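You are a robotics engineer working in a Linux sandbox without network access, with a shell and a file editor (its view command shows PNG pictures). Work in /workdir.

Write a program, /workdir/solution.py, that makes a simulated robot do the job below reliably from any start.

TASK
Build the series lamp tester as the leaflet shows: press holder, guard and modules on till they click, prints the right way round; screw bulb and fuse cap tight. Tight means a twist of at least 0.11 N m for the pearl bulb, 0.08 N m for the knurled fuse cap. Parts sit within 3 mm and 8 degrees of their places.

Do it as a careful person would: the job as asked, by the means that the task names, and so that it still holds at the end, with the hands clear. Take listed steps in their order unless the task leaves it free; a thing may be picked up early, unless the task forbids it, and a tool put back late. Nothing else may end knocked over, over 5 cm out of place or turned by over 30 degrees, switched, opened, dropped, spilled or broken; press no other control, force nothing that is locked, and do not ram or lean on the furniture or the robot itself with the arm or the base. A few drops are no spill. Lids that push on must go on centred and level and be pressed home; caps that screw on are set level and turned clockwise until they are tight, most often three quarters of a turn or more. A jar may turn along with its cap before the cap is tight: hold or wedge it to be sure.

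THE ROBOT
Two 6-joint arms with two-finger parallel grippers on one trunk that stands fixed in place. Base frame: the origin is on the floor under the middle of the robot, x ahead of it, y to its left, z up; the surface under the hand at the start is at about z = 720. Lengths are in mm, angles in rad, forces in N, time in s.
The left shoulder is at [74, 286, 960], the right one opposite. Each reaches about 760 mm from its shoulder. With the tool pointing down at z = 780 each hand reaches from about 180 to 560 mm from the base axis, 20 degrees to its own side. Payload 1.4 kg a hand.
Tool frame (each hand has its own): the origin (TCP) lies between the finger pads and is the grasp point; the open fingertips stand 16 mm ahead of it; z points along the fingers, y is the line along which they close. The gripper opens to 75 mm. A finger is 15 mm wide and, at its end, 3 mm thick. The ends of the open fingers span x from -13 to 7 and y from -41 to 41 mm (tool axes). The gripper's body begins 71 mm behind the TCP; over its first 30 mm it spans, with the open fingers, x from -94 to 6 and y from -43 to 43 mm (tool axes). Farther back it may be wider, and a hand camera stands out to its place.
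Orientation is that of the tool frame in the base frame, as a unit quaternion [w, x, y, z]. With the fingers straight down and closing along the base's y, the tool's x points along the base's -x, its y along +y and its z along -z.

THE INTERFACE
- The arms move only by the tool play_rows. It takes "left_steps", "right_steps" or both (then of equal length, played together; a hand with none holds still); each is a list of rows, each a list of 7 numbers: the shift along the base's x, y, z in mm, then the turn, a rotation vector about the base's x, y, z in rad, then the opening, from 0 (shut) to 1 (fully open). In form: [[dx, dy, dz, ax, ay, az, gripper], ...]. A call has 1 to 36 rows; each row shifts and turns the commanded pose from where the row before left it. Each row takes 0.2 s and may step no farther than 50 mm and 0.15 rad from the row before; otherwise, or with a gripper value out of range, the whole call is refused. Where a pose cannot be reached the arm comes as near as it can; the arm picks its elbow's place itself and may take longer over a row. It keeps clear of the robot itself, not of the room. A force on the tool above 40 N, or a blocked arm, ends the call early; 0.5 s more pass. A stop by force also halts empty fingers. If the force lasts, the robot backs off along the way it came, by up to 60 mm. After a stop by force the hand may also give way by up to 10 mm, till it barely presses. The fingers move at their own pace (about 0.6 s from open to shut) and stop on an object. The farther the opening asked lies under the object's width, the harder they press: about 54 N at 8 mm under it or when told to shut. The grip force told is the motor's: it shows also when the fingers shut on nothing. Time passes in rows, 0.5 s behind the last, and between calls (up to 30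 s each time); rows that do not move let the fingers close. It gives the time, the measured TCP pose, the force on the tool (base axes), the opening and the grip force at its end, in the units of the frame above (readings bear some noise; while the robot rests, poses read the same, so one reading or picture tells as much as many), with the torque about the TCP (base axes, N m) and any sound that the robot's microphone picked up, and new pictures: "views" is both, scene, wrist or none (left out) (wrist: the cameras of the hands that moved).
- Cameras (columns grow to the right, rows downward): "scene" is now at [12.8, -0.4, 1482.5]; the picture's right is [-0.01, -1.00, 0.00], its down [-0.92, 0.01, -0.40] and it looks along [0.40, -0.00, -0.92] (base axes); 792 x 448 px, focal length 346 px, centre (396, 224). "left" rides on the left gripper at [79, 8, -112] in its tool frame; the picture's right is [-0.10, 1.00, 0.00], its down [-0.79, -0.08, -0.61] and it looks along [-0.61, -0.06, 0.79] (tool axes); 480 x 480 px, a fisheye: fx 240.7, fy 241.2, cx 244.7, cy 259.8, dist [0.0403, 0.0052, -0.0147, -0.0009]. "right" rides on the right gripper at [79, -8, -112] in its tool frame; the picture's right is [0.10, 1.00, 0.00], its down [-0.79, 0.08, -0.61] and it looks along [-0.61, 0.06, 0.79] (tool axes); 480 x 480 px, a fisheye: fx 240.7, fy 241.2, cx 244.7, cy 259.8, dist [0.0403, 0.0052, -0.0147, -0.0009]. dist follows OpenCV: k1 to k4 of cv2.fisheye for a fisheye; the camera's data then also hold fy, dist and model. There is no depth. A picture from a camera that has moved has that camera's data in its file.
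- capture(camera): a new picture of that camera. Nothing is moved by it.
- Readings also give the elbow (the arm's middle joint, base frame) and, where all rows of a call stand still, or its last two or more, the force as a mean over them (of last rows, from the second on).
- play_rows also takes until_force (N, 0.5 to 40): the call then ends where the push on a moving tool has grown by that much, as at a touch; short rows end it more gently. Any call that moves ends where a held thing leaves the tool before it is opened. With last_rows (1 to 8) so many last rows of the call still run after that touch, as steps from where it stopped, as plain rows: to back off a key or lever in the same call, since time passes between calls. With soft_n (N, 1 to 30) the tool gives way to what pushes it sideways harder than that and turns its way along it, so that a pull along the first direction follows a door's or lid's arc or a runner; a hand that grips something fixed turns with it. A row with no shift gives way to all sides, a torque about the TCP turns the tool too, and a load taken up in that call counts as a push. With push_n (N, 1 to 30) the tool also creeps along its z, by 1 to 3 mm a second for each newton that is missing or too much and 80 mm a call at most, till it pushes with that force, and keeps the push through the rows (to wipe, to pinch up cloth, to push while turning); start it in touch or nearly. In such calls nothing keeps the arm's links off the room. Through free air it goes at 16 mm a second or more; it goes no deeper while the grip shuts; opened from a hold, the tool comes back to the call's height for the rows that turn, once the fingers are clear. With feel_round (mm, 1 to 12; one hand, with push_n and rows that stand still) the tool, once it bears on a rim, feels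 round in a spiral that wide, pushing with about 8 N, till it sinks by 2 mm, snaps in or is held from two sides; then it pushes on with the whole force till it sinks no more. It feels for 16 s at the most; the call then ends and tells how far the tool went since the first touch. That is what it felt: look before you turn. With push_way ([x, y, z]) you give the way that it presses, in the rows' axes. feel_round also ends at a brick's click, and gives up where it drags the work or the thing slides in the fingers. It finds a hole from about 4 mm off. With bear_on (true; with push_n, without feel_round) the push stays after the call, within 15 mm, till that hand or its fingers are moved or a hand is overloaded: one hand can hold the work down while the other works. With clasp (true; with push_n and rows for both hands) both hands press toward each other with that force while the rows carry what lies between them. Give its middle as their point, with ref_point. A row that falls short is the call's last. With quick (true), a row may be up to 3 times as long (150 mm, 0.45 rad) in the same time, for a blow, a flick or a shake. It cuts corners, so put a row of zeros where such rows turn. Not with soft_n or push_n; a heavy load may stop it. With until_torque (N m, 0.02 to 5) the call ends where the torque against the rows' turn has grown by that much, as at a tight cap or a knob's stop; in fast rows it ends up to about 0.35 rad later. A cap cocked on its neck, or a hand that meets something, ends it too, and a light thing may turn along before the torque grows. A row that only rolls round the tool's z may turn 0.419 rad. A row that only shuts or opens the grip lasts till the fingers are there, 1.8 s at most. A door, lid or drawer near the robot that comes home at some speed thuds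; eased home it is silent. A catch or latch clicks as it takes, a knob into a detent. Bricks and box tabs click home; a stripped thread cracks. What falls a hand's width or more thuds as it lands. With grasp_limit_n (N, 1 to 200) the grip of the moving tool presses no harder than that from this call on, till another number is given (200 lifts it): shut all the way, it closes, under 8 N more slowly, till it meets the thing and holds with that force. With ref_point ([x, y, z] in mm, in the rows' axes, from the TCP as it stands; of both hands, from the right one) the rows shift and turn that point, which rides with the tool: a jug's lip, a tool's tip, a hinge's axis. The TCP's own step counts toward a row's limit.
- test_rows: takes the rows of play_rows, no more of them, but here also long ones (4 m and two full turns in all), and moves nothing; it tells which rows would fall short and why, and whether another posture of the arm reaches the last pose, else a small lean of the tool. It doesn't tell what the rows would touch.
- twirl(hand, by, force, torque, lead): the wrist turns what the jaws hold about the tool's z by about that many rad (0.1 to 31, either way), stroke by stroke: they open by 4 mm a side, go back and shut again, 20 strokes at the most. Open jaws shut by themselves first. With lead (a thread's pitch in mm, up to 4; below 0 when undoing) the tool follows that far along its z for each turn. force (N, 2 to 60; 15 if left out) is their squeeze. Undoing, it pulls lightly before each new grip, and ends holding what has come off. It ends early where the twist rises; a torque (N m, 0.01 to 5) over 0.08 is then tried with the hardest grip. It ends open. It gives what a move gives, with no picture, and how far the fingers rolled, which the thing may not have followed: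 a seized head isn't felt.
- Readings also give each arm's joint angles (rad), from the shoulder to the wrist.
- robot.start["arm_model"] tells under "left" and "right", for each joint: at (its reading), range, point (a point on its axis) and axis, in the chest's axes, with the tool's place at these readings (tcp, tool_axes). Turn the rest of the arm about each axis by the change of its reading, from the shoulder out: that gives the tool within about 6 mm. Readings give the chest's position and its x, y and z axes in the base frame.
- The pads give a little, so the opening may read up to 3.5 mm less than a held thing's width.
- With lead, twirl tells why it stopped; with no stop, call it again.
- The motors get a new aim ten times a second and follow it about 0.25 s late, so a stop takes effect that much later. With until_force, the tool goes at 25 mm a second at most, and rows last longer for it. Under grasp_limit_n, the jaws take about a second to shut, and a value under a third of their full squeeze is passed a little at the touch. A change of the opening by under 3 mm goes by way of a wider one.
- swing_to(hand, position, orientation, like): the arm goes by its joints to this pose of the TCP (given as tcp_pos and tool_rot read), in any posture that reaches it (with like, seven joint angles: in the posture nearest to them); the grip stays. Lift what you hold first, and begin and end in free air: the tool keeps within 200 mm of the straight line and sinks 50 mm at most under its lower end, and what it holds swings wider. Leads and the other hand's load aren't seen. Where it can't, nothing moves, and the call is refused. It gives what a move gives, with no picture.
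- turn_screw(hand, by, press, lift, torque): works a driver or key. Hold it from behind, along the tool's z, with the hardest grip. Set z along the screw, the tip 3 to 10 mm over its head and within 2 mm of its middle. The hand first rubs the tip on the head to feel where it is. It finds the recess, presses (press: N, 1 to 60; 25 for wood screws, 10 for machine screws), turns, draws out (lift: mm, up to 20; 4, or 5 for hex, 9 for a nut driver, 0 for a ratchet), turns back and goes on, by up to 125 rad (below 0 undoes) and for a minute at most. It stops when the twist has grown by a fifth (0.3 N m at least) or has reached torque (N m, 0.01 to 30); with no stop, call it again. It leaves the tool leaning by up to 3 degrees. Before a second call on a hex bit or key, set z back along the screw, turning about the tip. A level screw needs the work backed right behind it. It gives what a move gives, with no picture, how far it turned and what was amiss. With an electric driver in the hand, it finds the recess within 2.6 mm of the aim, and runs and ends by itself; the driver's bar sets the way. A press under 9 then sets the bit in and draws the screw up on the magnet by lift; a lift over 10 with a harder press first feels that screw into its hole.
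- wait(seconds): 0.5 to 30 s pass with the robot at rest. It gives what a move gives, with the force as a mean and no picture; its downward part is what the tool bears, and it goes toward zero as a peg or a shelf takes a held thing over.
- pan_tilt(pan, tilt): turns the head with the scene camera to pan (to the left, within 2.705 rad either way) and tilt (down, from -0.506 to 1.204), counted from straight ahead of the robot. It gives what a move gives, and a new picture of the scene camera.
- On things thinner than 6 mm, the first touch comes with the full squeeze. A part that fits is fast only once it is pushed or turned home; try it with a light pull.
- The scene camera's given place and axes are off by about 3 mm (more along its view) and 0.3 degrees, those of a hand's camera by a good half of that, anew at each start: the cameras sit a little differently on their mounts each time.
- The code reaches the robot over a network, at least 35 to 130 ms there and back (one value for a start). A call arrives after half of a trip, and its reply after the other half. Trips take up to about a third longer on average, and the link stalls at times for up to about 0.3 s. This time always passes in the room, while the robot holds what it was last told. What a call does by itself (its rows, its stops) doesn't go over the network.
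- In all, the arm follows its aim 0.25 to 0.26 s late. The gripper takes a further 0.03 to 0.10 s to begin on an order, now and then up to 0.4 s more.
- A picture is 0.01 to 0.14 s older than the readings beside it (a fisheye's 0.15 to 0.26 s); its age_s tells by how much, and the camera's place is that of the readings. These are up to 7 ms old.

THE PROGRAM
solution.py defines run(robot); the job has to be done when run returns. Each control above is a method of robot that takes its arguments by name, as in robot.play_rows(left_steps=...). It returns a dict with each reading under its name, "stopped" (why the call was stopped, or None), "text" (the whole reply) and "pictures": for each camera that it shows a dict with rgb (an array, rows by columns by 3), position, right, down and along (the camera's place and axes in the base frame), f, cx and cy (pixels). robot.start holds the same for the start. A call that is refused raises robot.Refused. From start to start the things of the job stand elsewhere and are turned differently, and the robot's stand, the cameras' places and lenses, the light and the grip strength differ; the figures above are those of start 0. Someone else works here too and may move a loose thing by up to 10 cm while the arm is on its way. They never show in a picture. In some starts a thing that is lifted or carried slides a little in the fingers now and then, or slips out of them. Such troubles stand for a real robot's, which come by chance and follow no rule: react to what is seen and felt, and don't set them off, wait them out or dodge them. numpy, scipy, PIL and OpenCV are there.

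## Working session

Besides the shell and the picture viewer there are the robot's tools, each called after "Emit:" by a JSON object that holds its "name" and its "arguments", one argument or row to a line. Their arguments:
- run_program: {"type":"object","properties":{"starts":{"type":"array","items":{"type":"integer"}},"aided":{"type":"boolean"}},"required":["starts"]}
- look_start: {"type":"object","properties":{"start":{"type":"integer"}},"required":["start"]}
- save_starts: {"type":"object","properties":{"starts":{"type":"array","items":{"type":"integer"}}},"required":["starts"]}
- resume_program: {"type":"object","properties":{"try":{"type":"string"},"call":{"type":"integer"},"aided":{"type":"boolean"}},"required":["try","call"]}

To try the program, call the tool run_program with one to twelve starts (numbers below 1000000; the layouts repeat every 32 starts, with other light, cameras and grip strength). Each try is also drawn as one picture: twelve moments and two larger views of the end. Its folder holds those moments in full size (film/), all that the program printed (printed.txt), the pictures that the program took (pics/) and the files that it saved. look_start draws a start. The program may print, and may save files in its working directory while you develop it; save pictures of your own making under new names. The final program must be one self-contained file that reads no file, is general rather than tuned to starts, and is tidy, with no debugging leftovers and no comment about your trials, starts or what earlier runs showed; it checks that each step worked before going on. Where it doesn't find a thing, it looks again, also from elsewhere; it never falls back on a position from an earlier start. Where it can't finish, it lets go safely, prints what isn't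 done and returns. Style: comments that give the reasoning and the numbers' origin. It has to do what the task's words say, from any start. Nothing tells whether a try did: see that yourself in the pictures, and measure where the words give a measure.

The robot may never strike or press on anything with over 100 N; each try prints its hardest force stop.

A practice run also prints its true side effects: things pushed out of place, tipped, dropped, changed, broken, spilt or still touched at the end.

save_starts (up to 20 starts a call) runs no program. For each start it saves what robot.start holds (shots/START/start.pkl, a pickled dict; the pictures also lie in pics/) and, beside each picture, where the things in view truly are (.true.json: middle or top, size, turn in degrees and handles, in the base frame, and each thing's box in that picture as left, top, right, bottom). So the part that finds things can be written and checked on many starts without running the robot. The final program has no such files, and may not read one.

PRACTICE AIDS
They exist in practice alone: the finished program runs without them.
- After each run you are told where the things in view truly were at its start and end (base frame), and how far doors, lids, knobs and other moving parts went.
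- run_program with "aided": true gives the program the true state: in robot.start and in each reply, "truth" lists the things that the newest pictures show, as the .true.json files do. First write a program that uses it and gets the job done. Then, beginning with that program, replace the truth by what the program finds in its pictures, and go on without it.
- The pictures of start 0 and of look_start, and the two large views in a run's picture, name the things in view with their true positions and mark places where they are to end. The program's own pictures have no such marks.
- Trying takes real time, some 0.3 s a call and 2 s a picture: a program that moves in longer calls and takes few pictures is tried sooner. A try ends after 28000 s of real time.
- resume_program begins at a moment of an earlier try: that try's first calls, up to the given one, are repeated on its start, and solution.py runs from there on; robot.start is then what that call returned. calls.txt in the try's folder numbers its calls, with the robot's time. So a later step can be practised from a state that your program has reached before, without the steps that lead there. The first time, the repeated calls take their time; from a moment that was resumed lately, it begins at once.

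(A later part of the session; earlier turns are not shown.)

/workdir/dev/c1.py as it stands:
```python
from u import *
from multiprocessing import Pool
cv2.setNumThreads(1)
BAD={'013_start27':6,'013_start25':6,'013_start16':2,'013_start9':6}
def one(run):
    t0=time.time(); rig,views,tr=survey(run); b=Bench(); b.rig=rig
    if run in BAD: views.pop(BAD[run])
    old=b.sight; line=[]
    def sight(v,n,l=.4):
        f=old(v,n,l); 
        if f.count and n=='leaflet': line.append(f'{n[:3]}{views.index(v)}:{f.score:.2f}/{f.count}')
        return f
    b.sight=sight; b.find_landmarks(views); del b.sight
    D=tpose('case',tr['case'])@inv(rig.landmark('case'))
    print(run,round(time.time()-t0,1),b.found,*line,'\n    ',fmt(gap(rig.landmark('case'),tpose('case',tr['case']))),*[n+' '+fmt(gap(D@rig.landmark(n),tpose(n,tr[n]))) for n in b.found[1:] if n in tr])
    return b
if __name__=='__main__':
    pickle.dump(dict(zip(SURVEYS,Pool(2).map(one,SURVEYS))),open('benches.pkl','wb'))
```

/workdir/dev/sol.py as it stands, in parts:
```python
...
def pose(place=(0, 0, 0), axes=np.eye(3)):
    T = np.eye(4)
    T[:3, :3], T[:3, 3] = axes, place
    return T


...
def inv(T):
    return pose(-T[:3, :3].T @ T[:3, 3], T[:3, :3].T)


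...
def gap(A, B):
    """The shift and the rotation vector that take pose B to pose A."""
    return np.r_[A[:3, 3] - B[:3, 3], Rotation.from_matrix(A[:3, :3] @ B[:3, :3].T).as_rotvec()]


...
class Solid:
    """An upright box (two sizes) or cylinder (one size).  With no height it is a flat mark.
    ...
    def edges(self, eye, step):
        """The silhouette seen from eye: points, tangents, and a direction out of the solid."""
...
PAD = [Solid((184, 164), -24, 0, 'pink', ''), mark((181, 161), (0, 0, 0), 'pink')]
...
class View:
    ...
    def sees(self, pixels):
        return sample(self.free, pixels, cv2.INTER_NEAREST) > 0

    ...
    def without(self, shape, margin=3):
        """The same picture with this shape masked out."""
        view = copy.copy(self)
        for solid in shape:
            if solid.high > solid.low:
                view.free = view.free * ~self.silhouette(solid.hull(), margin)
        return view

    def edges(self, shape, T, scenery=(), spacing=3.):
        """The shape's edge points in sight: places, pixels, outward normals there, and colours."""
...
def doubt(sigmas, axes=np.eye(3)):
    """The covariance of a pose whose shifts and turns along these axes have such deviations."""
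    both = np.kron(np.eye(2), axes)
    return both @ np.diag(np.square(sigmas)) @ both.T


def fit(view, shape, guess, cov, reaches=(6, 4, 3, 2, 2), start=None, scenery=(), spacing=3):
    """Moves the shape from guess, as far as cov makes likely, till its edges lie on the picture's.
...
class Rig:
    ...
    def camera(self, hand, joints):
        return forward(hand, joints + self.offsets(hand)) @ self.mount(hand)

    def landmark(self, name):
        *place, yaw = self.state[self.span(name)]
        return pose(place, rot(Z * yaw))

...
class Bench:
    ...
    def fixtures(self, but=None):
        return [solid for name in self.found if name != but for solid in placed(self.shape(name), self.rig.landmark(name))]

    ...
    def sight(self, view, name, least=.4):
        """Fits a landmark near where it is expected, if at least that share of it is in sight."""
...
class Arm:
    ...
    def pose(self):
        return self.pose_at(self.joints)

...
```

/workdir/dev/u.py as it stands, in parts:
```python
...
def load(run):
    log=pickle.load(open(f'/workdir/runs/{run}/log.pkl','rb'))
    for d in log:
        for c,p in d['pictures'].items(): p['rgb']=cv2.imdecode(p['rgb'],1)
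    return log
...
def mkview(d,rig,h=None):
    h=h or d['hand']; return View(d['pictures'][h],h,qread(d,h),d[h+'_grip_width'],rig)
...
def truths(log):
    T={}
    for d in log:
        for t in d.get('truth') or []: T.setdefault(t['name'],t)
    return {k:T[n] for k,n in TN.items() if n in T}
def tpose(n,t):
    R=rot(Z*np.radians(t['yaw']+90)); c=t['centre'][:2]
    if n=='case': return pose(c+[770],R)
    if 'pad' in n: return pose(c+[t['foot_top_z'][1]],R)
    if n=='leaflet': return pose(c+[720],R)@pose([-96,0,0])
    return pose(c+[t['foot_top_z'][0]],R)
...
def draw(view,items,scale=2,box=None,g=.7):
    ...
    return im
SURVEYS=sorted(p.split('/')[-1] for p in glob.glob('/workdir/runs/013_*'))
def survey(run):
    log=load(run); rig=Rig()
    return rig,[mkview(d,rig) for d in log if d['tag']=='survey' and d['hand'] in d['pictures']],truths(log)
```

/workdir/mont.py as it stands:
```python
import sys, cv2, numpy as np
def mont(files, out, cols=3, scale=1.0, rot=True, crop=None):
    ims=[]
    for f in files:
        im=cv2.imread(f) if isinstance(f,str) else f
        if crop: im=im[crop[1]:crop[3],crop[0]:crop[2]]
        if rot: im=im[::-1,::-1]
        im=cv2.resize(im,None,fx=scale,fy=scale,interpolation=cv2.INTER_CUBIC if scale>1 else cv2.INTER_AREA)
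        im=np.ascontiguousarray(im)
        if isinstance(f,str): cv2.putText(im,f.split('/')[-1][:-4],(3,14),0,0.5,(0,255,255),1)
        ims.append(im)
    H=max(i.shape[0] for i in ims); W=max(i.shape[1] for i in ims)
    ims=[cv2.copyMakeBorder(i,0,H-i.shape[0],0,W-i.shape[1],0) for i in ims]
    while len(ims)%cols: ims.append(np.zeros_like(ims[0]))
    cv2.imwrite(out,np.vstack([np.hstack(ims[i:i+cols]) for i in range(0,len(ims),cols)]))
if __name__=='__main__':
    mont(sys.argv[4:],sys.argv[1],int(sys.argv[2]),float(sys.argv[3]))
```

```bash
cd /workdir && grep -h -m2 "snap" runs/011_start*/printed.txt | head -4; grep -h "left the tool" runs/012_start2/printed.txt | head -2; grep -h "stroke" runs/012_start23/printed.txt | cut -c1-220 | head -30
```

```text
   [16 push] None ['heard: snap']
   [23 push] None ['heard: snap']
   [61 push] None ['heard: snap']
   [18 push] None ['heard: snap']
   [12 ] stopped in row 9 (left hand): the held thing left the tool; the commanded pose is now the measured one ['stopped in row 9 (left hand): the held thing left the tool; the commanded pose is now the measured one']
stroke 0 limit 8 grip 8.7 turned 93.0 z [778.0, 800.0] tcp [493.7, -139.3, 803.9] case [465.0, -50.0] -90.0 4/0.06 10/0.04 8/0.02 5/0.06 7/0.05 8/0.08
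stroke 1 limit 8 grip 9.8 turned 92.0 z [778.0, 799.0] tcp [493.3, -139.3, 804.0] case [465.0, -50.0] -90.0 3/0.06 5/0.07 6/0.05 4/0.04 9/0.03 6/0.02
stroke 2 limit 8 grip 10.3 turned 91.0 z [777.0, 799.0] tcp [493.5, -139.1, 803.1] case [465.0, -50.0] -90.0 6/0.03 3/0.09 6/0.03 8/0.04 11/0.01 8/0.04
stroke 3 limit 8 grip 10.1 turned 91.0 z [777.0, 799.0] tcp [493.6, -139.3, 802.3] case [465.0, -50.0] -90.0 5/0.05 3/0.05 4/0.05 8/0.04 7/0.05 6/0.05
stroke 4 limit 8 grip 10.3 turned 90.0 z [777.0, 798.0] tcp [493.6, -139.4, 801.9] case [465.0, -50.0] -90.0 0/0.02 3/0.0 4/0.08 5/0.08 3/0.04 4/0.06
stroke 5 limit 8 grip 9.2 turned 90.0 z [776.0, 798.0] tcp [494.0, -139.3, 801.3] case [465.0, -50.0] -90.0 3/0.0 10/0.04 8/0.03 8/0.03 5/0.06 4/0.03
stroke 6 limit 8 grip 7.1 turned 90.0 z [776.0, 797.0] tcp [493.9, -139.1, 800.9] case [465.0, -50.0] -90.0 6/0.03 -1/0.04 4/-0.03 8/0.04 5/0.02 9/0.06
stroke 7 limit 8 grip 10.1 turned 90.0 z [776.0, 797.0] tcp [494.3, -139.5, 799.9] case [465.0, -50.0] -90.0 2/0.04 2/0.03 4/0.02 8/0.03 7/0.01 6/0.02
stroke 8 limit 8 grip 10.6 turned 91.0 z [775.0, 797.0] tcp [493.8, -139.3, 800.6] case [465.0, -50.0] -90.0 8/0.01 3/0.04 8/0.01 7/0.04 5/0.03 6/0.03
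stroke 9 limit 8 grip 10.9 turned 90.0 z [775.0, 796.0] tcp [495.0, -139.8, 799.1] case [465.0, -50.0] -90.0 3/0.02 1/0.01 8/0.02 1/0.03 5/0.02 2/0.09
stroke 10 limit 8 grip 10.6 turned 91.0 z [774.0, 796.0] tcp [494.2, -139.3, 798.6] case [465.0, -50.0] -90.0 8/0.02 1/0.02 4/0.05 2/-0.02 5/0.05 2/0.02
stroke 11 limit 8 grip 9.7 turned 85.0 z [774.0, 796.0] tcp [494.1, -139.2, 798.3] case [465.0, -50.0] -90.0 3/0.03 6/0.05 -0/0.04 7/0.04 11/0.11 14/0.17
stroke 12 limit 8 grip 8.6 turned 0.0 z [774.0, 796.0] tcp [494.7, -139.7, 797.8] case [465.0, -50.0] -90.0 12/0.13 10/0.14 10/0.12 11/0.12 7/0.11 14/0.15
stroke 13 limit 12.0 grip 8.7 turned 0.0 z [774.0, 796.0] tcp [500.4, -140.9, 797.3] case [465.0, -50.0] -90.0 16/0.1 14/0.12 15/0.13 15/0.13 7/0.12 2/0.11
stroke 14 limit 18.0 grip 14.3 turned 0.0 z [774.0, 796.0] tcp [500.4, -141.0, 797.5] case [465.0, -50.0] -90.0 14/0.15 18/0.24 16/0.17 23/0.23 15/0.14 2/0.14
stroke 15 limit 27.0 grip 24.8 turned 1.0 z [774.0, 796.0] tcp [496.2, -140.0, 796.9] case [465.0, -50.0] -90.0 18/0.19 31/0.33 14/0.17 37/0.37 13/0.16 28/0.3
stroke 16 limit 40.5 grip 25.4 turned 0.0 z [774.0, 796.0] tcp [509.4, -141.9, 800.5] case [465.0, -50.0] -90.0 30/0.26 35/0.33 36/0.39 29/0.34 -13/0.02 -11/0.03
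stroke 17 limit 60.75 grip 49.6 turned 1.0 z [774.0, 796.0] tcp [492.7, -139.7, 796.9] case [465.0, -50.0] -90.0 58/0.45 56/0.38 57/0.41 53/0.55 47/0.37 54/0.42
```

Emit:
{"name": "run_program", "arguments": {
  "starts": [0,9,14,16,25,27,29,3,4,17,20,31],
  "aided": true
}}

```text
start 0: the program ran to its end; ended at 35 s after 21 calls; force stops 0; side effects: none; picture: runs/014_start0/film.png
truly, at the start (base frame, mm): voltmeter middle [668.0, -50.0, 737.0], turned 41.0 degrees; switch module middle [572.0, -214.0, 754.0], turned -93.0 degrees; outlet module middle [478.0, -294.0, 751.0], turned -93.0 degrees; knurled fuse cap middle [437.0, -143.0, 731.0], turned 81.0 degrees; lamp holder middle [423.0, 413.0, 773.0], turned -97.0 degrees; pearl bulb middle [459.0, 196.0, 757.0], turned -4.0 degrees; bulb guard middle [508.0, 363.0, 794.0], turned -97.0 degrees; tester case middle [515.0, 0.0, 750.0], turned -90.0 degrees
truly, at the end (base frame, mm): beige fuse middle [469.0, -203.0, 739.0], turned -93.0 degrees; voltmeter middle [668.0, -50.0, 737.0], turned 41.0 degrees; switch module middle [572.0, -214.0, 754.0], turned -93.0 degrees; outlet module middle [478.0, -294.0, 751.0], turned -93.0 degrees; knurled fuse cap middle [437.0, -143.0, 731.0], turned 81.0 degrees; lamp holder middle [423.0, 413.0, 773.0], turned -97.0 degrees; pearl bulb middle [459.0, 196.0, 757.0], turned -4.0 degrees; bulb guard middle [508.0, 363.0, 794.0], turned -97.0 degrees; lamp parts pad middle [463.0, 368.0, 732.0], turned -97.0 degrees; module pad middle [525.0, -256.0, 728.0], turned -93.0 degrees

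start 9: the program ran to its end; ended at 37 s after 22 calls; force stops 0; side effects: none; picture: runs/014_start9/film.png
truly, at the start (base frame, mm): voltmeter middle [659.0, -484.0, 753.0], turned -100.0 degrees; switch module middle [669.0, -404.0, 754.0], turned -100.0 degrees; outlet module middle [565.0, -472.0, 751.0], turned -100.0 degrees; knurled fuse cap middle [465.0, -342.0, 731.0], turned -28.0 degrees; lamp holder middle [464.0, 194.0, 773.0], turned -78.0 degrees; pearl bulb middle [382.0, -142.0, 757.0], turned 79.0 degrees; bulb guard middle [561.0, 174.0, 794.0], turned -78.0 degrees; lamp parts pad middle [517.0, 165.0, 732.0], turned -78.0 degrees; tester case middle [615.0, -200.0, 750.0], turned -90.0 degrees
truly, at the end (base frame, mm): voltmeter middle [659.0, -484.0, 753.0], turned -100.0 degrees; switch module middle [669.0, -404.0, 754.0], turned -100.0 degrees; outlet module middle [565.0, -472.0, 751.0], turned -100.0 degrees; knurled fuse cap middle [465.0, -342.0, 731.0], turned -28.0 degrees; lamp holder middle [464.0, 194.0, 773.0], turned -78.0 degrees; pearl bulb middle [382.0, -142.0, 757.0], turned 79.0 degrees; bulb guard middle [561.0, 174.0, 794.0], turned -78.0 degrees; lamp parts pad middle [517.0, 165.0, 732.0], turned -78.0 degrees; module pad middle [616.0, -440.0, 728.0], turned -100.0 degrees; tester case middle [615.0, -200.0, 750.0], turned -90.0 degrees

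start 14: the program ran to its end; ended at 35 s after 21 calls; force stops 0; side effects: none; picture: runs/014_start14/film.png
truly, at the start (base frame, mm): beige fuse middle [385.0, -183.0, 739.0], turned -93.0 degrees; voltmeter middle [327.0, -81.0, 737.0], turned 69.0 degrees; switch module middle [487.0, -193.0, 754.0], turned -93.0 degrees; outlet module middle [393.0, -273.0, 751.0], turned -93.0 degrees; knurled fuse cap middle [578.0, 36.0, 731.0], turned 86.0 degrees; lamp holder middle [324.0, 439.0, 773.0], turned -94.0 degrees; pearl bulb middle [340.0, 210.0, 757.0], turned 160.0 degrees; bulb guard middle [411.0, 393.0, 794.0], turned -94.0 degrees; lamp parts pad middle [366.0, 396.0, 732.0], turned -94.0 degrees; module pad middle [440.0, -236.0, 728.0], turned -93.0 degrees; tester case middle [465.0, 0.0, 750.0], turned -90.0 degrees
truly, at the end (base frame, mm): beige fuse middle [385.0, -183.0, 739.0], turned -93.0 degrees; voltmeter middle [327.0, -81.0, 737.0], turned 69.0 degrees; switch module middle [487.0, -193.0, 754.0], turned -93.0 degrees; outlet module middle [393.0, -273.0, 751.0], turned -93.0 degrees; knurled fuse cap middle [578.0, 36.0, 731.0], turned 86.0 degrees; lamp holder middle [324.0, 439.0, 773.0], turned -94.0 degrees; pearl bulb middle [340.0, 210.0, 757.0], turned 160.0 degrees; bulb guard middle [411.0, 393.0, 794.0], turned -94.0 degrees; lamp parts pad middle [366.0, 396.0, 732.0], turned -94.0 degrees; module pad middle [440.0, -236.0, 728.0], turned -93.0 degrees

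start 16: the program ran to its end; ended at 32 s after 20 calls; force stops 0; side effects: none; picture: runs/014_start16/film.png
truly, at the start (base frame, mm): beige fuse middle [400.0, -309.0, 739.0], turned -90.0 degrees; voltmeter middle [508.0, -394.0, 753.0], turned -90.0 degrees; switch module middle [503.0, -314.0, 754.0], turned -90.0 degrees; outlet module middle [318.0, -323.0, 735.0], turned -35.0 degrees; knurled fuse cap middle [586.0, -130.0, 731.0], turned 109.0 degrees; lamp holder middle [407.0, 353.0, 773.0], turned -98.0 degrees; pearl bulb middle [608.0, 84.0, 757.0], turned 116.0 degrees; bulb guard middle [491.0, 301.0, 794.0], turned -98.0 degrees; lamp parts pad middle [446.0, 307.0, 732.0], turned -98.0 degrees; module pad middle [458.0, -359.0, 728.0], turned -90.0 degrees; tester case middle [465.0, -100.0, 750.0], turned -90.0 degrees
truly, at the end (base frame, mm): beige fuse middle [400.0, -309.0, 739.0], turned -90.0 degrees; voltmeter middle [508.0, -394.0, 753.0], turned -90.0 degrees; switch module middle [503.0, -314.0, 754.0], turned -90.0 degrees; outlet module middle [318.0, -323.0, 735.0], turned -35.0 degrees; knurled fuse cap middle [586.0, -130.0, 731.0], turned 109.0 degrees; lamp holder middle [407.0, 353.0, 773.0], turned -98.0 degrees; pearl bulb middle [608.0, 84.0, 757.0], turned 116.0 degrees; bulb guard middle [491.0, 301.0, 794.0], turned -98.0 degrees; module pad middle [458.0, -359.0, 728.0], turned -90.0 degrees; lamp parts pad middle [446.0, 307.0, 732.0], turned -98.0 degrees; tester case middle [465.0, -100.0, 750.0], turned -90.0 degrees

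start 25: the program ran to its end; ended at 35 s after 21 calls; force stops 0; side effects: none; picture: runs/014_start25/film.png
truly, at the start (base frame, mm): voltmeter middle [335.0, -171.0, 737.0], turned -155.0 degrees; switch module middle [521.0, -256.0, 754.0], turned -87.0 degrees; outlet module middle [435.0, -344.0, 751.0], turned -87.0 degrees; knurled fuse cap middle [465.0, -268.0, 747.0], turned -87.0 degrees; lamp holder middle [346.0, 268.0, 773.0], turned -92.0 degrees; pearl bulb middle [580.0, 131.0, 757.0], turned 51.0 degrees; bulb guard middle [435.0, 226.0, 794.0], turned -92.0 degrees; module pad middle [478.0, -302.0, 728.0], turned -87.0 degrees; tester case middle [465.0, -50.0, 750.0], turned -90.0 degrees; lamp parts pad middle [390.0, 227.0, 732.0], turned -92.0 degrees
truly, at the end (base frame, mm): beige fuse middle [418.0, -255.0, 739.0], turned -87.0 degrees; voltmeter middle [335.0, -171.0, 737.0], turned -155.0 degrees; switch module middle [521.0, -256.0, 754.0], turned -87.0 degrees; outlet module middle [435.0, -344.0, 751.0], turned -87.0 degrees; knurled fuse cap middle [465.0, -268.0, 747.0], turned -87.0 degrees; lamp holder middle [346.0, 268.0, 773.0], turned -92.0 degrees; pearl bulb middle [580.0, 131.0, 757.0], turned 51.0 degrees; bulb guard middle [435.0, 226.0, 794.0], turned -92.0 degrees; lamp parts pad middle [390.0, 227.0, 732.0], turned -92.0 degrees; module pad middle [478.0, -302.0, 728.0], turned -87.0 degrees; tester case middle [465.0, -50.0, 750.0], turned -90.0 degrees

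start 27: the program ran to its end; ended at 33 s after 20 calls; force stops 0; side effects: none; picture: runs/014_start27/film.png
truly, at the start (base frame, mm): beige fuse middle [464.0, -280.0, 739.0], turned -96.0 degrees; voltmeter middle [367.0, -241.0, 737.0], turned 5.0 degrees; switch module middle [566.0, -296.0, 754.0], turned -96.0 degrees; outlet module middle [467.0, -371.0, 751.0], turned -96.0 degrees; knurled fuse cap middle [664.0, -136.0, 731.0], turned 113.0 degrees; lamp holder middle [411.0, 315.0, 773.0], turned -106.0 degrees; pearl bulb middle [645.0, -11.0, 757.0], turned 63.0 degrees; bulb guard middle [486.0, 251.0, 794.0], turned -106.0 degrees; lamp parts pad middle [443.0, 264.0, 732.0], turned -106.0 degrees; module pad middle [516.0, -336.0, 728.0], turned -96.0 degrees
truly, at the end (base frame, mm): beige fuse middle [464.0, -280.0, 739.0], turned -96.0 degrees; voltmeter middle [367.0, -241.0, 737.0], turned 5.0 degrees; switch module middle [566.0, -296.0, 754.0], turned -96.0 degrees; outlet module middle [467.0, -371.0, 751.0], turned -96.0 degrees; knurled fuse cap middle [664.0, -136.0, 731.0], turned 113.0 degrees; lamp holder middle [411.0, 315.0, 773.0], turned -106.0 degrees; pearl bulb middle [645.0, -11.0, 757.0], turned 63.0 degrees; bulb guard middle [486.0, 251.0, 794.0], turned -106.0 degrees; lamp parts pad middle [443.0, 264.0, 732.0], turned -106.0 degrees; module pad middle [516.0, -336.0, 728.0], turned -96.0 degrees; tester case middle [515.0, -100.0, 750.0], turned -90.0 degrees

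start 29: the program ran to its end; ended at 33 s after 20 calls; force stops 0; side effects: none; picture: runs/014_start29/film.png
truly, at the start (base frame, mm): beige fuse middle [453.0, -249.0, 739.0], turned -86.0 degrees; voltmeter middle [566.0, -327.0, 753.0], turned -86.0 degrees; switch module middle [556.0, -248.0, 754.0], turned -86.0 degrees; outlet module middle [471.0, -338.0, 751.0], turned -86.0 degrees; knurled fuse cap middle [621.0, -47.0, 731.0], turned 134.0 degrees; lamp holder middle [385.0, 389.0, 773.0], turned -97.0 degrees; pearl bulb middle [629.0, 103.0, 757.0], turned 79.0 degrees; bulb guard middle [470.0, 339.0, 794.0], turned -97.0 degrees; lamp parts pad middle [425.0, 344.0, 732.0], turned -97.0 degrees; module pad middle [514.0, -296.0, 728.0], turned -86.0 degrees; tester case middle [515.0, -50.0, 750.0], turned -90.0 degrees
truly, at the end (base frame, mm): beige fuse middle [453.0, -249.0, 739.0], turned -86.0 degrees; voltmeter middle [566.0, -327.0, 753.0], turned -86.0 degrees; switch module middle [556.0, -248.0, 754.0], turned -86.0 degrees; outlet module middle [471.0, -338.0, 751.0], turned -86.0 degrees; lamp holder middle [385.0, 389.0, 773.0], turned -97.0 degrees; pearl bulb middle [629.0, 103.0, 757.0], turned 79.0 degrees; bulb guard middle [470.0, 339.0, 794.0], turned -97.0 degrees; lamp parts pad middle [425.0, 344.0, 732.0], turned -97.0 degrees; module pad middle [514.0, -296.0, 728.0], turned -86.0 degrees

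start 3: the program ran to its end; ended at 35 s after 21 calls; force stops 0; side effects: none; picture: runs/014_start3/film.png
truly, at the start (base frame, mm): beige fuse middle [403.0, -174.0, 739.0], turned -105.0 degrees; voltmeter middle [486.0, -284.0, 753.0], turned -105.0 degrees; switch module middle [502.0, -205.0, 754.0], turned -105.0 degrees; outlet module middle [393.0, -264.0, 751.0], turned -105.0 degrees; knurled fuse cap middle [346.0, -97.0, 731.0], turned 41.0 degrees; lamp holder middle [412.0, 418.0, 773.0], turned -72.0 degrees; pearl bulb middle [343.0, 219.0, 757.0], turned 132.0 degrees; bulb guard middle [510.0, 407.0, 794.0], turned -72.0 degrees; module pad middle [447.0, -237.0, 728.0], turned -105.0 degrees; tester case middle [465.0, 0.0, 750.0], turned -90.0 degrees; lamp parts pad middle [467.0, 393.0, 732.0], turned -72.0 degrees; lamp tester leaflet middle [760.0, -81.0, 853.0], turned -98.0 degrees
truly, at the end (base frame, mm): beige fuse middle [403.0, -174.0, 739.0], turned -105.0 degrees; voltmeter middle [486.0, -284.0, 753.0], turned -105.0 degrees; switch module middle [502.0, -205.0, 754.0], turned -105.0 degrees; outlet module middle [393.0, -264.0, 751.0], turned -105.0 degrees; knurled fuse cap middle [346.0, -97.0, 731.0], turned 41.0 degrees; lamp holder middle [412.0, 418.0, 773.0], turned -72.0 degrees; pearl bulb middle [343.0, 219.0, 757.0], turned 132.0 degrees; bulb guard middle [510.0, 407.0, 794.0], turned -72.0 degrees; lamp parts pad middle [467.0, 393.0, 732.0], turned -72.0 degrees; module pad middle [447.0, -237.0, 728.0], turned -105.0 degrees

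start 4: the program ran to its end; ended at 34 s after 20 calls; force stops 0; side effects: none; picture: runs/014_start4/film.png
truly, at the start (base frame, mm): voltmeter middle [485.0, -285.0, 753.0], turned -102.0 degrees; switch module middle [496.0, -206.0, 754.0], turned -102.0 degrees; outlet module middle [391.0, -271.0, 751.0], turned -102.0 degrees; knurled fuse cap middle [594.0, -85.0, 731.0], turned -177.0 degrees; lamp holder middle [436.0, 362.0, 773.0], turned -95.0 degrees; pearl bulb middle [312.0, 295.0, 757.0], turned -99.0 degrees; bulb guard middle [522.0, 313.0, 794.0], turned -95.0 degrees; module pad middle [443.0, -241.0, 728.0], turned -102.0 degrees; tester case middle [465.0, 0.0, 750.0], turned -90.0 degrees; lamp parts pad middle [477.0, 318.0, 732.0], turned -95.0 degrees
truly, at the end (base frame, mm): beige fuse middle [396.0, -180.0, 739.0], turned -102.0 degrees; voltmeter middle [485.0, -285.0, 753.0], turned -102.0 degrees; switch module middle [496.0, -206.0, 754.0], turned -102.0 degrees; outlet module middle [391.0, -271.0, 751.0], turned -102.0 degrees; lamp holder middle [436.0, 362.0, 773.0], turned -95.0 degrees; pearl bulb middle [312.0, 295.0, 757.0], turned -99.0 degrees; bulb guard middle [522.0, 313.0, 794.0], turned -95.0 degrees; lamp parts pad middle [477.0, 318.0, 732.0], turned -95.0 degrees; module pad middle [443.0, -241.0, 728.0], turned -102.0 degrees

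start 17: the program ran to its end; ended at 34 s after 21 calls; force stops 0; side effects: none; picture: runs/014_start17/film.png
truly, at the start (base frame, mm): beige fuse middle [393.0, -192.0, 739.0], turned -81.0 degrees; voltmeter middle [513.0, -259.0, 753.0], turned -81.0 degrees; switch module middle [495.0, -180.0, 754.0], turned -81.0 degrees; outlet module middle [420.0, -279.0, 751.0], turned -81.0 degrees; lamp holder middle [409.0, 433.0, 773.0], turned -93.0 degrees; pearl bulb middle [486.0, 229.0, 757.0], turned -139.0 degrees; bulb guard middle [497.0, 388.0, 794.0], turned -93.0 degrees; tester case middle [465.0, 0.0, 750.0], turned -90.0 degrees; module pad middle [458.0, -232.0, 728.0], turned -81.0 degrees; lamp parts pad middle [452.0, 391.0, 732.0], turned -93.0 degrees
truly, at the end (base frame, mm): beige fuse middle [393.0, -192.0, 739.0], turned -81.0 degrees; voltmeter middle [513.0, -259.0, 753.0], turned -81.0 degrees; switch module middle [495.0, -180.0, 754.0], turned -81.0 degrees; outlet module middle [420.0, -279.0, 751.0], turned -81.0 degrees; knurled fuse cap middle [560.0, 47.0, 731.0], turned -169.0 degrees; lamp holder middle [409.0, 433.0, 773.0], turned -93.0 degrees; pearl bulb middle [486.0, 229.0, 757.0], turned -139.0 degrees; bulb guard middle [497.0, 388.0, 794.0], turned -93.0 degrees; lamp parts pad middle [452.0, 391.0, 732.0], turned -93.0 degrees; module pad middle [458.0, -232.0, 728.0], turned -81.0 degrees

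start 20: the program ran to its end; ended at 34 s after 22 calls; force stops 0; side effects: none; picture: runs/014_start20/film.png
truly, at the start (base frame, mm): beige fuse middle [407.0, -197.0, 739.0], turned -89.0 degrees; voltmeter middle [573.0, -71.0, 737.0], turned 137.0 degrees; switch module middle [510.0, -201.0, 754.0], turned -89.0 degrees; outlet module middle [421.0, -287.0, 751.0], turned -89.0 degrees; knurled fuse cap middle [324.0, -157.0, 731.0], turned -142.0 degrees; lamp holder middle [397.0, 418.0, 773.0], turned -81.0 degrees; pearl bulb middle [545.0, 162.0, 757.0], turned 112.0 degrees; bulb guard middle [492.0, 393.0, 794.0], turned -81.0 degrees; module pad middle [465.0, -246.0, 728.0], turned -89.0 degrees; lamp parts pad middle [448.0, 386.0, 732.0], turned -81.0 degrees; tester case middle [465.0, 0.0, 750.0], turned -90.0 degrees
truly, at the end (base frame, mm): beige fuse middle [407.0, -197.0, 739.0], turned -89.0 degrees; voltmeter middle [573.0, -71.0, 737.0], turned 137.0 degrees; switch module middle [510.0, -201.0, 754.0], turned -89.0 degrees; outlet module middle [421.0, -287.0, 751.0], turned -89.0 degrees; knurled fuse cap middle [324.0, -157.0, 731.0], turned -142.0 degrees; lamp holder middle [397.0, 418.0, 773.0], turned -81.0 degrees; pearl bulb middle [545.0, 162.0, 757.0], turned 112.0 degrees; bulb guard middle [492.0, 393.0, 794.0], turned -81.0 degrees; lamp parts pad middle [448.0, 386.0, 732.0], turned -81.0 degrees; module pad middle [465.0, -246.0, 728.0], turned -89.0 degrees

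start 31: the program ran to its end; ended at 35 s after 20 calls; force stops 0; side effects: none; picture: runs/014_start31/film.png
truly, at the start (base frame, mm): voltmeter middle [517.0, -258.0, 753.0], turned -105.0 degrees; switch module middle [533.0, -179.0, 754.0], turned -105.0 degrees; outlet module middle [424.0, -238.0, 751.0], turned -105.0 degrees; knurled fuse cap middle [357.0, -40.0, 731.0], turned 7.0 degrees; lamp holder middle [350.0, 446.0, 773.0], turned -81.0 degrees; pearl bulb middle [563.0, 248.0, 757.0], turned -165.0 degrees; bulb guard middle [445.0, 421.0, 794.0], turned -81.0 degrees; tester case middle [465.0, 50.0, 750.0], turned -90.0 degrees; module pad middle [478.0, -211.0, 728.0], turned -105.0 degrees; lamp parts pad middle [400.0, 414.0, 732.0], turned -81.0 degrees
truly, at the end (base frame, mm): beige fuse middle [434.0, -148.0, 739.0], turned -105.0 degrees; voltmeter middle [517.0, -258.0, 753.0], turned -105.0 degrees; switch module middle [533.0, -179.0, 754.0], turned -105.0 degrees; outlet module middle [424.0, -238.0, 751.0], turned -105.0 degrees; knurled fuse cap middle [357.0, -40.0, 731.0], turned 7.0 degrees; lamp holder middle [350.0, 446.0, 773.0], turned -81.0 degrees; pearl bulb middle [563.0, 248.0, 757.0], turned -165.0 degrees; bulb guard middle [445.0, 421.0, 794.0], turned -81.0 degrees; lamp parts pad middle [400.0, 414.0, 732.0], turned -81.0 degrees; module pad middle [478.0, -211.0, 728.0], turned -105.0 degrees; tester case middle [465.0, 50.0, 750.0], turned -90.0 degrees
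```

```bash
cd /workdir
cd dev && python3 - <<'EOF'
s=open('u.py').read()
s=s.replace("glob.glob('/workdir/runs/013_*'))","glob.glob('/workdir/runs/014_*'))+['013_start%d'%k for k in (7,8,10,11,13,24)]")
s=s.replace("""    return rig,[mkview(d,rig) for d in log if d['tag']=='survey' and d['hand'] in d['pictures']],truths(log)""",
"""    L=[d for d in log if d['tag']=='survey' and d['hand'] in d['pictures']]
    if run<'014': keep=L
    else: keep=[d for d,e in zip(L,L[1:]+[None]) if e is None or e['hand']!=d['hand'] or np.linalg.norm(np.subtract(e[e['hand']+'_tcp_pos'],d[d['hand']+'_tcp_pos']))>30]
    return rig,[mkview(d,rig) for d in keep],truths(log)""")
open('u.py','w').write(s)
s=open('c1.py').read()
s=s.replace("BAD={'013_start27':6,'013_start25':6,'013_start16':2,'013_start9':6}","BAD={}").replace("if f.count and n=='leaflet'","if f.count").replace("f'{n[:3]}{views.index(v)}:{f.score:.2f}/{f.count}'","f'{n[:2]}{views.index(v)}:{100*f.score:.0f}'").replace("b.found,*line","len(b.found),*line")
open('c1.py','w').write(s)
EOF
export OPENBLAS_NUM_THREADS=1; timeout 550 python3 c1.py
```

```text
014_start0 8.6 4 ca2:100 ca6:99 ca7:98 ca3:100 ca1:100 ca0:100 le0:80 le3:84 le1:87 le7:94 ri5:100 ri6:97 ri2:95 ri7:81 ri3:57 ri4:90 ri3:57 le1:81 le5:83 
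     [-5.7 -3.6  0. ] [ 0.   0.  -0.5] left pad [-1.5  0.4  0. ] [0.  0.  0.4] right pad [ 0.   0.3 -0.2] [ 0.  0. -0.] leaflet [ 6.1 -2.6  0.1] [0.  0.  0.3]
014_start14 8.3 4 ca6:99 ca2:100 ca7:100 ca3:100 le0:92 le3:78 ri4:96 ri7:95 ri3:96 ri6:100 ri5:96 ri2:100 le1:87 le2:98 le5:90 
     [-4.9  1.4  0.2] [0.  0.  0.2] left pad [-4.1  3.  -1.9] [ 0.  0. -0.] right pad [-1.  -0.3 -0.1] [ 0.   0.  -0.2] leaflet [ 7.2 -6.6 -0.3] [0.  0.  0.1]
014_start16 8.8 4 ca6:99 ca2:100 ca7:100 ca3:100 ca4:100 ca5:98 le0:79 le3:64 le1:84 le3:85 le7:69 ri4:92 ri7:77 ri5:100 ri3:81 le2:91 le5:89 le6:83 
     [ -6.6 -13.    0.1] [ 0.   0.  -2.1] left pad [-6.1 -0.6 -0.8] [0.  0.  0.7] right pad [-1.9 -0.8 -0.5] [0.  0.  0.2] leaflet [ 6.1  1.9 -0.1] [0.  0.  0.5]
014_start27 8.5 4 ca6:100 ca2:99 ca5:100 ca4:100 ca7:100 ca3:100 le0:92 le3:64 le7:73 le3:64 le1:72 le7:73 le6:74 ri5:100 ri4:98 ri3:82 ri2:80 ri6:99 ri7:87 le1:82 le5:88 
     [-1.  -7.3  0.1] [ 0.   0.  -1.6] left pad [-5.4 -6.4 -3.7] [ 0.   0.  -0.1] right pad [-0.5 -0.5 -0.9] [ 0.  0. -0.] leaflet [18.1  0.2 -0. ] [0.  0.  1.1]
014_start29 7.7 4 ca6:100 ca2:100 ca7:99 ca3:100 ca5:98 ca4:99 le0:97 le3:83 le1:85 ri5:100 ri4:91 ri3:83 ri6:94 ri7:80 ri2:90 le5:85 le6:83 
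     [-3.  -1.7  0.1] [ 0.   0.  -0.2] left pad [-1.2  1.7 -1.4] [0.  0.  0.2] right pad [-1.2  0.6 -0.2] [ 0.   0.  -0.3] leaflet [ 6.9 -1.2 -0. ] [0.  0.  0.5]
014_start3 8.6 4 ca2:100 ca6:99 ca7:99 ca3:100 ca0:100 le0:80 le3:64 le1:82 le3:54 le7:89 ri4:94 ri7:85 ri3:46 ri3:46 ri6:100 ri5:93 ri2:83 le2:96 le5:91 le6:100 
     [ 0.6 -2.   0. ] [ 0.   0.  -0.5] left pad [-3.6  1.3  1.2] [ 0.   0.  -0.6] right pad [-1.2 -0.6 -2.4] [0.  0.  0.2] leaflet [ 5.6 -0.8 -0. ] [0.  0.  0.2]
013_start11 9.0 4 ca2:99 ca6:95 ca3:100 ca7:100 ca5:100 ca1:99 ca4:100 le5:89 le3:83 le2:85 le4:100 le6:86 le7:86 ri1:95 ri2:94 ri6:88 ri0:90 ri3:91 ri7:94 le1:89 le5:79 
     [-3.7  7.5  0.1] [0.  0.  0.7] left pad [-0.8  1.1 -0.2] [0.  0.  0.3] right pad [-0.2 -1.1 -0.2] [0.  0.  0.3] leaflet [  5.6 -11.7  -0.1] [0.  0.  0.3]
013_start13 11.4 4 ca2:99 ca6:100 ca1:100 ca0:99 ca3:100 ca7:100 le5:91 le6:89 le2:64 le3:67 le7:96 le4:86 le2:64 le3:67 ri1:100 ri0:92 ri7:80 ri2:82 ri6:89 ri3:84 le1:80 le5:84 
     [-3.6 -3.3  0.3] [ 0.   0.  -0.2] left pad [-1.5  2.  -2. ] [0.  0.  0.4] right pad [-1.2 -1.5  0. ] [0.  0.  0.1] leaflet [ 3.2  0.9 -0.6] [0.  0.  0.8]
013_start24 11.0 4 ca2:99 ca6:100 ca3:100 ca7:99 le4:98 le7:73 le7:73 le5:87 ri0:96 ri3:98 ri7:95 ri1:93 ri2:100 ri6:90 le2:94 le5:84 le6:90 
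     [0.7 1.4 0.1] [0.  0.  0.1] left pad [-2.5  4.7 -0.6] [ 0.   0.  -0.1] right pad [-0.2 -0.7 -1.1] [ 0.   0.  -0.3] leaflet [ 5.4 -0.5 -0.1] [ 0.   0.  -0.7]
014_start17 9.5 4 ca6:99 ca2:98 ca7:99 ca3:100 ca4:99 le0:86 le3:83 le1:89 le7:95 ri7:89 ri4:88 ri3:89 ri6:100 ri5:93 ri2:89 le2:100 le5:94 le6:94 
     [-7.9 -2.8  0. ] [ 0.   0.  -0.2] left pad [-2.2  0.2  1.2] [0. 0. 0.] right pad [-0.2 -0.7 -0.8] [0.  0.  0.4] leaflet [ 4.5 -0.  -0. ] [0.  0.  0.1]
014_start20 8.3 4 ca2:100 ca6:100 ca7:99 ca3:99 ca0:98 le0:87 le3:85 le1:85 ri7:95 ri4:100 ri3:90 ri2:96 ri5:94 ri6:100 le1:96 le5:82 le6:91 
     [-6.1 -8.3  0.2] [ 0.   0.  -0.8] left pad [-3.4 -0.4  1. ] [ 0.   0.  -0.7] right pad [-0.1 -1.5 -0.6] [ 0.   0.  -0.2] leaflet [ 2.9 -2.2 -0.3] [0.  0.  0.1]
014_start25 9.2 4 ca6:99 ca2:100 ca7:100 ca3:99 ca4:100 le0:90 le3:86 le7:85 ri4:97 ri7:94 ri3:90 ri5:100 ri6:99 ri2:100 le1:100 le5:91 
     [ -2.2 -10.3   0.2] [ 0.   0.  -1.6] left pad [-3.1 -0.4  1.2] [0.  0.  0.1] right pad [-1.  -0.3 -0.2] [ 0.   0.  -0.6] leaflet [ 2.9 -2.7 -0.2] [0.  0.  0.2]
014_start31 7.7 4 ca6:99 ca2:100 ca3:100 ca7:99 ca0:100 ca1:100 le0:95 le3:82 ri4:87 ri7:92 ri2:83 ri3:68 ri6:100 ri5:93 ri3:68 le1:81 le5:94 le6:99 
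     [-8.6 13.2 -0. ] [0.  0.  1.9] left pad [-2.1  1.  -0.2] [ 0.   0.  -0.1] right pad [-0.4 -0.3  0.3] [0.  0.  0.4] leaflet [ 4.8 -1.3  0.2] [0.  0.  0.3]
014_start4 8.0 4 ca2:100 ca6:100 ca3:100 ca7:100 le0:95 le3:53 le1:90 le3:72 le7:96 le6:98 ri4:96 ri7:84 ri3:68 ri3:68 ri5:97 ri6:100 ri2:86 le1:83 
     [  2.5 -15.8   0.3] [ 0.   0.  -2.3] left pad [-2.3  0.6 -1.8] [ 0.   0.  -0.7] right pad [-0.4 -1.  -0.8] [0.  0.  0.5] leaflet [ 1.4 16.1 -0.4] [0.  0.  0.1]
014_start9 6.6 4 ca6:100 ca5:99 ca2:98 ca4:98 le2:96 le0:85 le3:84 le6:81 le1:88 le7:86 ri5:86 ri3:80 ri6:61 ri2:71 ri7:75 
     [-3.5  2.   0. ] [0.  0.  0.4] left pad [-4.5 -1.4  6.8] [0.  0.  0.3] right pad [-2.2  0.7 -0.8] [ 0.   0.  -0.2] leaflet [-50.2  35.   -0. ] [  0.    0.  -14.4]
013_start7 10.5 4 ca2:99 ca6:94 ca3:100 ca7:100 le5:94 le4:99 le7:62 le7:62 le3:70 le2:82 ri1:100 ri6:95 ri3:88 ri7:82 ri2:100 ri0:92 le2:97 le5:81 le6:76 
     [-0.1 -4.9  0. ] [ 0.   0.  -0.1] left pad [ 2.5 -2.2 -1.3] [ 0.   0.  -0.3] right pad [-0.1 -0.6 -1.7] [ 0.  0. -0.] leaflet [ 5.8 -1.5  0. ] [ 0.   0.  -0.1]
013_start8 12.1 4 ca2:100 ca6:99 ca0:71 ca3:100 ca7:100 ca0:100 ca1:99 le7:75 le4:82 le3:84 ri0:100 ri3:93 ri1:100 ri7:94 le1:91 le2:70 le5:77 le6:81 
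     [7.  8.7 0. ] [0.  0.  1.1] left pad [1.3 2.4 3. ] [ 0.   0.  -0.4] right pad [0.  0.5 0.4] [0.  0.  0.4] leaflet [10.2  2.3 -0. ] [0. 0. 0.]
013_start10 11.3 4 ca2:99 ca6:91 ca3:99 ca7:99 le5:97 le4:99 le3:84 le6:78 le7:73 le2:91 ri1:100 ri7:81 ri6:94 ri2:92 ri0:92 ri3:93 le5:82 le6:100 
     [-2.2  1.8 -0.1] [0.  0.  0.2] left pad [ 1.2  2.3 -4.2] [0. 0. 0.] right pad [-0.2 -0.2 -1.5] [ 0.   0.  -0.1] leaflet [5.  0.6 0.4] [0.  0.  0.8]
```

```bash
cd /workdir/dev && export OPENBLAS_NUM_THREADS=1; cat > t.py <<'EOF'
from u import *
for run in SURVEYS[:5]:
    tr=truths(load(run)); print({k:(t['size'],t['foot_top_z']) for k,t in tr.items() if 'pad' in k or k=='case'})
B=pickle.load(open('benches.pkl','rb')); ims=[]
for run,k in (('014_start9',0),('014_start14',0),('014_start27',0)):
    _,views,tr=survey(run); b=B[run]; v=views[k]; v.camera=b.rig.camera(v.hand,v.joints)
    ims.append(draw(v,[(PAD,b.rig.landmark('left pad'))],2,130))
mont(ims,'/workdir/v/a.png',3,1)
EOF
python3 t.py
```

```text
{'case': ([230.0, 130.0, 60.0], [720.0, 780.0]), 'left pad': ([164.0, 184.0, 24.0], [720.0, 744.0]), 'right pad': ([164.0, 184.0, 16.0], [720.0, 736.0])}
{'case': ([230.0, 130.0, 60.0], [720.0, 780.0]), 'left pad': ([164.0, 184.0, 24.0], [720.0, 744.0]), 'right pad': ([164.0, 184.0, 16.0], [720.0, 736.0])}
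{'case': ([230.0, 130.0, 60.0], [720.0, 780.0]), 'left pad': ([164.0, 184.0, 24.0], [720.0, 744.0]), 'right pad': ([164.0, 184.0, 16.0], [720.0, 736.0])}
{'case': ([230.0, 130.0, 60.0], [720.0, 780.0]), 'left pad': ([164.0, 184.0, 24.0], [720.0, 744.0]), 'right pad': ([164.0, 184.0, 16.0], [720.0, 736.0])}
{'case': ([230.0, 130.0, 60.0], [720.0, 780.0]), 'left pad': ([164.0, 184.0, 24.0], [720.0, 744.0]), 'right pad': ([164.0, 184.0, 16.0], [720.0, 736.0])}
```

View /workdir/v/a.png

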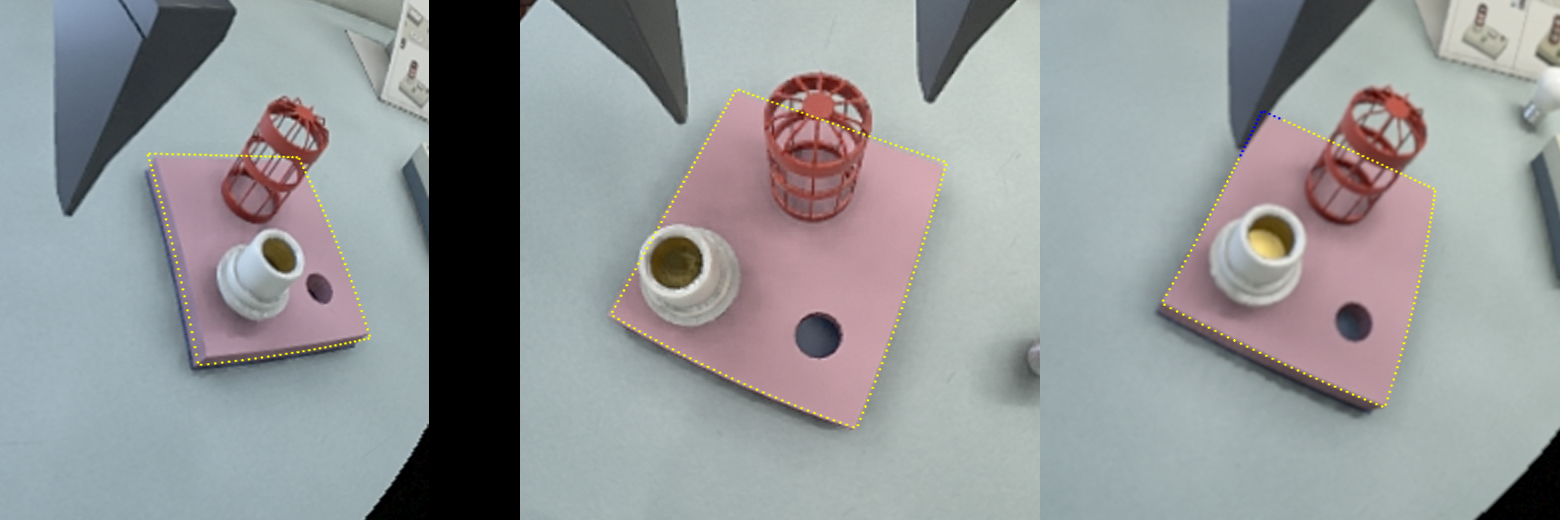

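```bash
cd /workdir/dev && export OPENBLAS_NUM_THREADS=1; cat > t.py <<'EOF'
from u import *
from multiprocessing import Pool
B=pickle.load(open('benches.pkl','rb'))
def pad(h,c,rims='tbs'): return [Solid((184,164),-h,-c,'pink',rims),Solid((184-2*c,164-2*c),-c,0,'pink','t')]
M={'old':lambda h:PAD,'c1':lambda h:pad(h,1),'c2':lambda h:pad(h,2),'c3':lambda h:pad(h,3),'c4':lambda h:pad(h,4),'c3tb':lambda h:pad(h,3,'tb')}
def one(run):
    _,views,tr=survey(run); b=B[run]; out=[]
    for v in views:
        v.camera=b.rig.camera(v.hand,v.joints)
        c=b.sight(v,'case',.6)
        if c.score<.9: continue
        for n,h in (('left pad',24),('right pad',16)):
            T=c.pose@inv(tpose('case',tr['case']))@tpose(n,tr[n]); w=v.without(b.fixtures(but=n)[:2])
            e=v.edges(PAD,T)[1]
            if w.sees(e).mean()<.7: continue
            row=[]
            for k,m in M.items():
                f=fit(w,m(h),T,doubt([4,4,4,.004,.004,.02]),(4,3,2,2)); row.append([f.score,*gap(f.pose,T)[:3]])
            out.append((n,row))
    return out
R=sum(Pool(2).map(one,SURVEYS),[])
for n in ('left pad','right pad'):
    A=np.array([r for m,r in R if m==n]); print(n,len(A))
    for i,k in enumerate(M): print('  ',k,A[:,i].mean(0),A[:,i].std(0))
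EOF
timeout 500 python3 t.py
```

```text
left pad 24
   old [ 0.85 -0.98 -0.52  0.97] [0.06 1.2  1.55 1.48]
   c1 [ 0.85  3.48  8.14 -5.47] [0.05 1.88 3.4  1.88]
   c2 [ 0.82  3.29  7.45 -4.25] [0.06 1.69 3.04 1.74]
   c3 [ 0.8   3.08  6.71 -2.99] [0.09 1.52 2.66 1.62]
   c4 [ 0.8   2.86  5.97 -1.71] [0.1  1.4  2.31 1.57]
   c3tb [ 0.79  3.06  6.6  -2.88] [0.1  1.51 2.61 1.62]
right pad 43
   old [ 0.89 -0.96  0.48 -0.22] [0.08 1.06 1.19 1.26]
   c1 [ 0.88  5.45 -7.13 -7.45] [0.09 2.7  4.66 2.35]
   c2 [ 0.85  5.17 -6.45 -6.05] [0.08 2.53 4.33 2.24]
   c3 [ 0.82  5.02 -5.92 -4.82] [0.1  2.43 3.89 1.97]
   c4 [ 0.8   4.75 -5.33 -3.49] [0.12 2.23 3.41 1.76]
   c3tb [ 0.82  5.   -5.89 -4.78] [0.1  2.45 3.9  2.  ]
```

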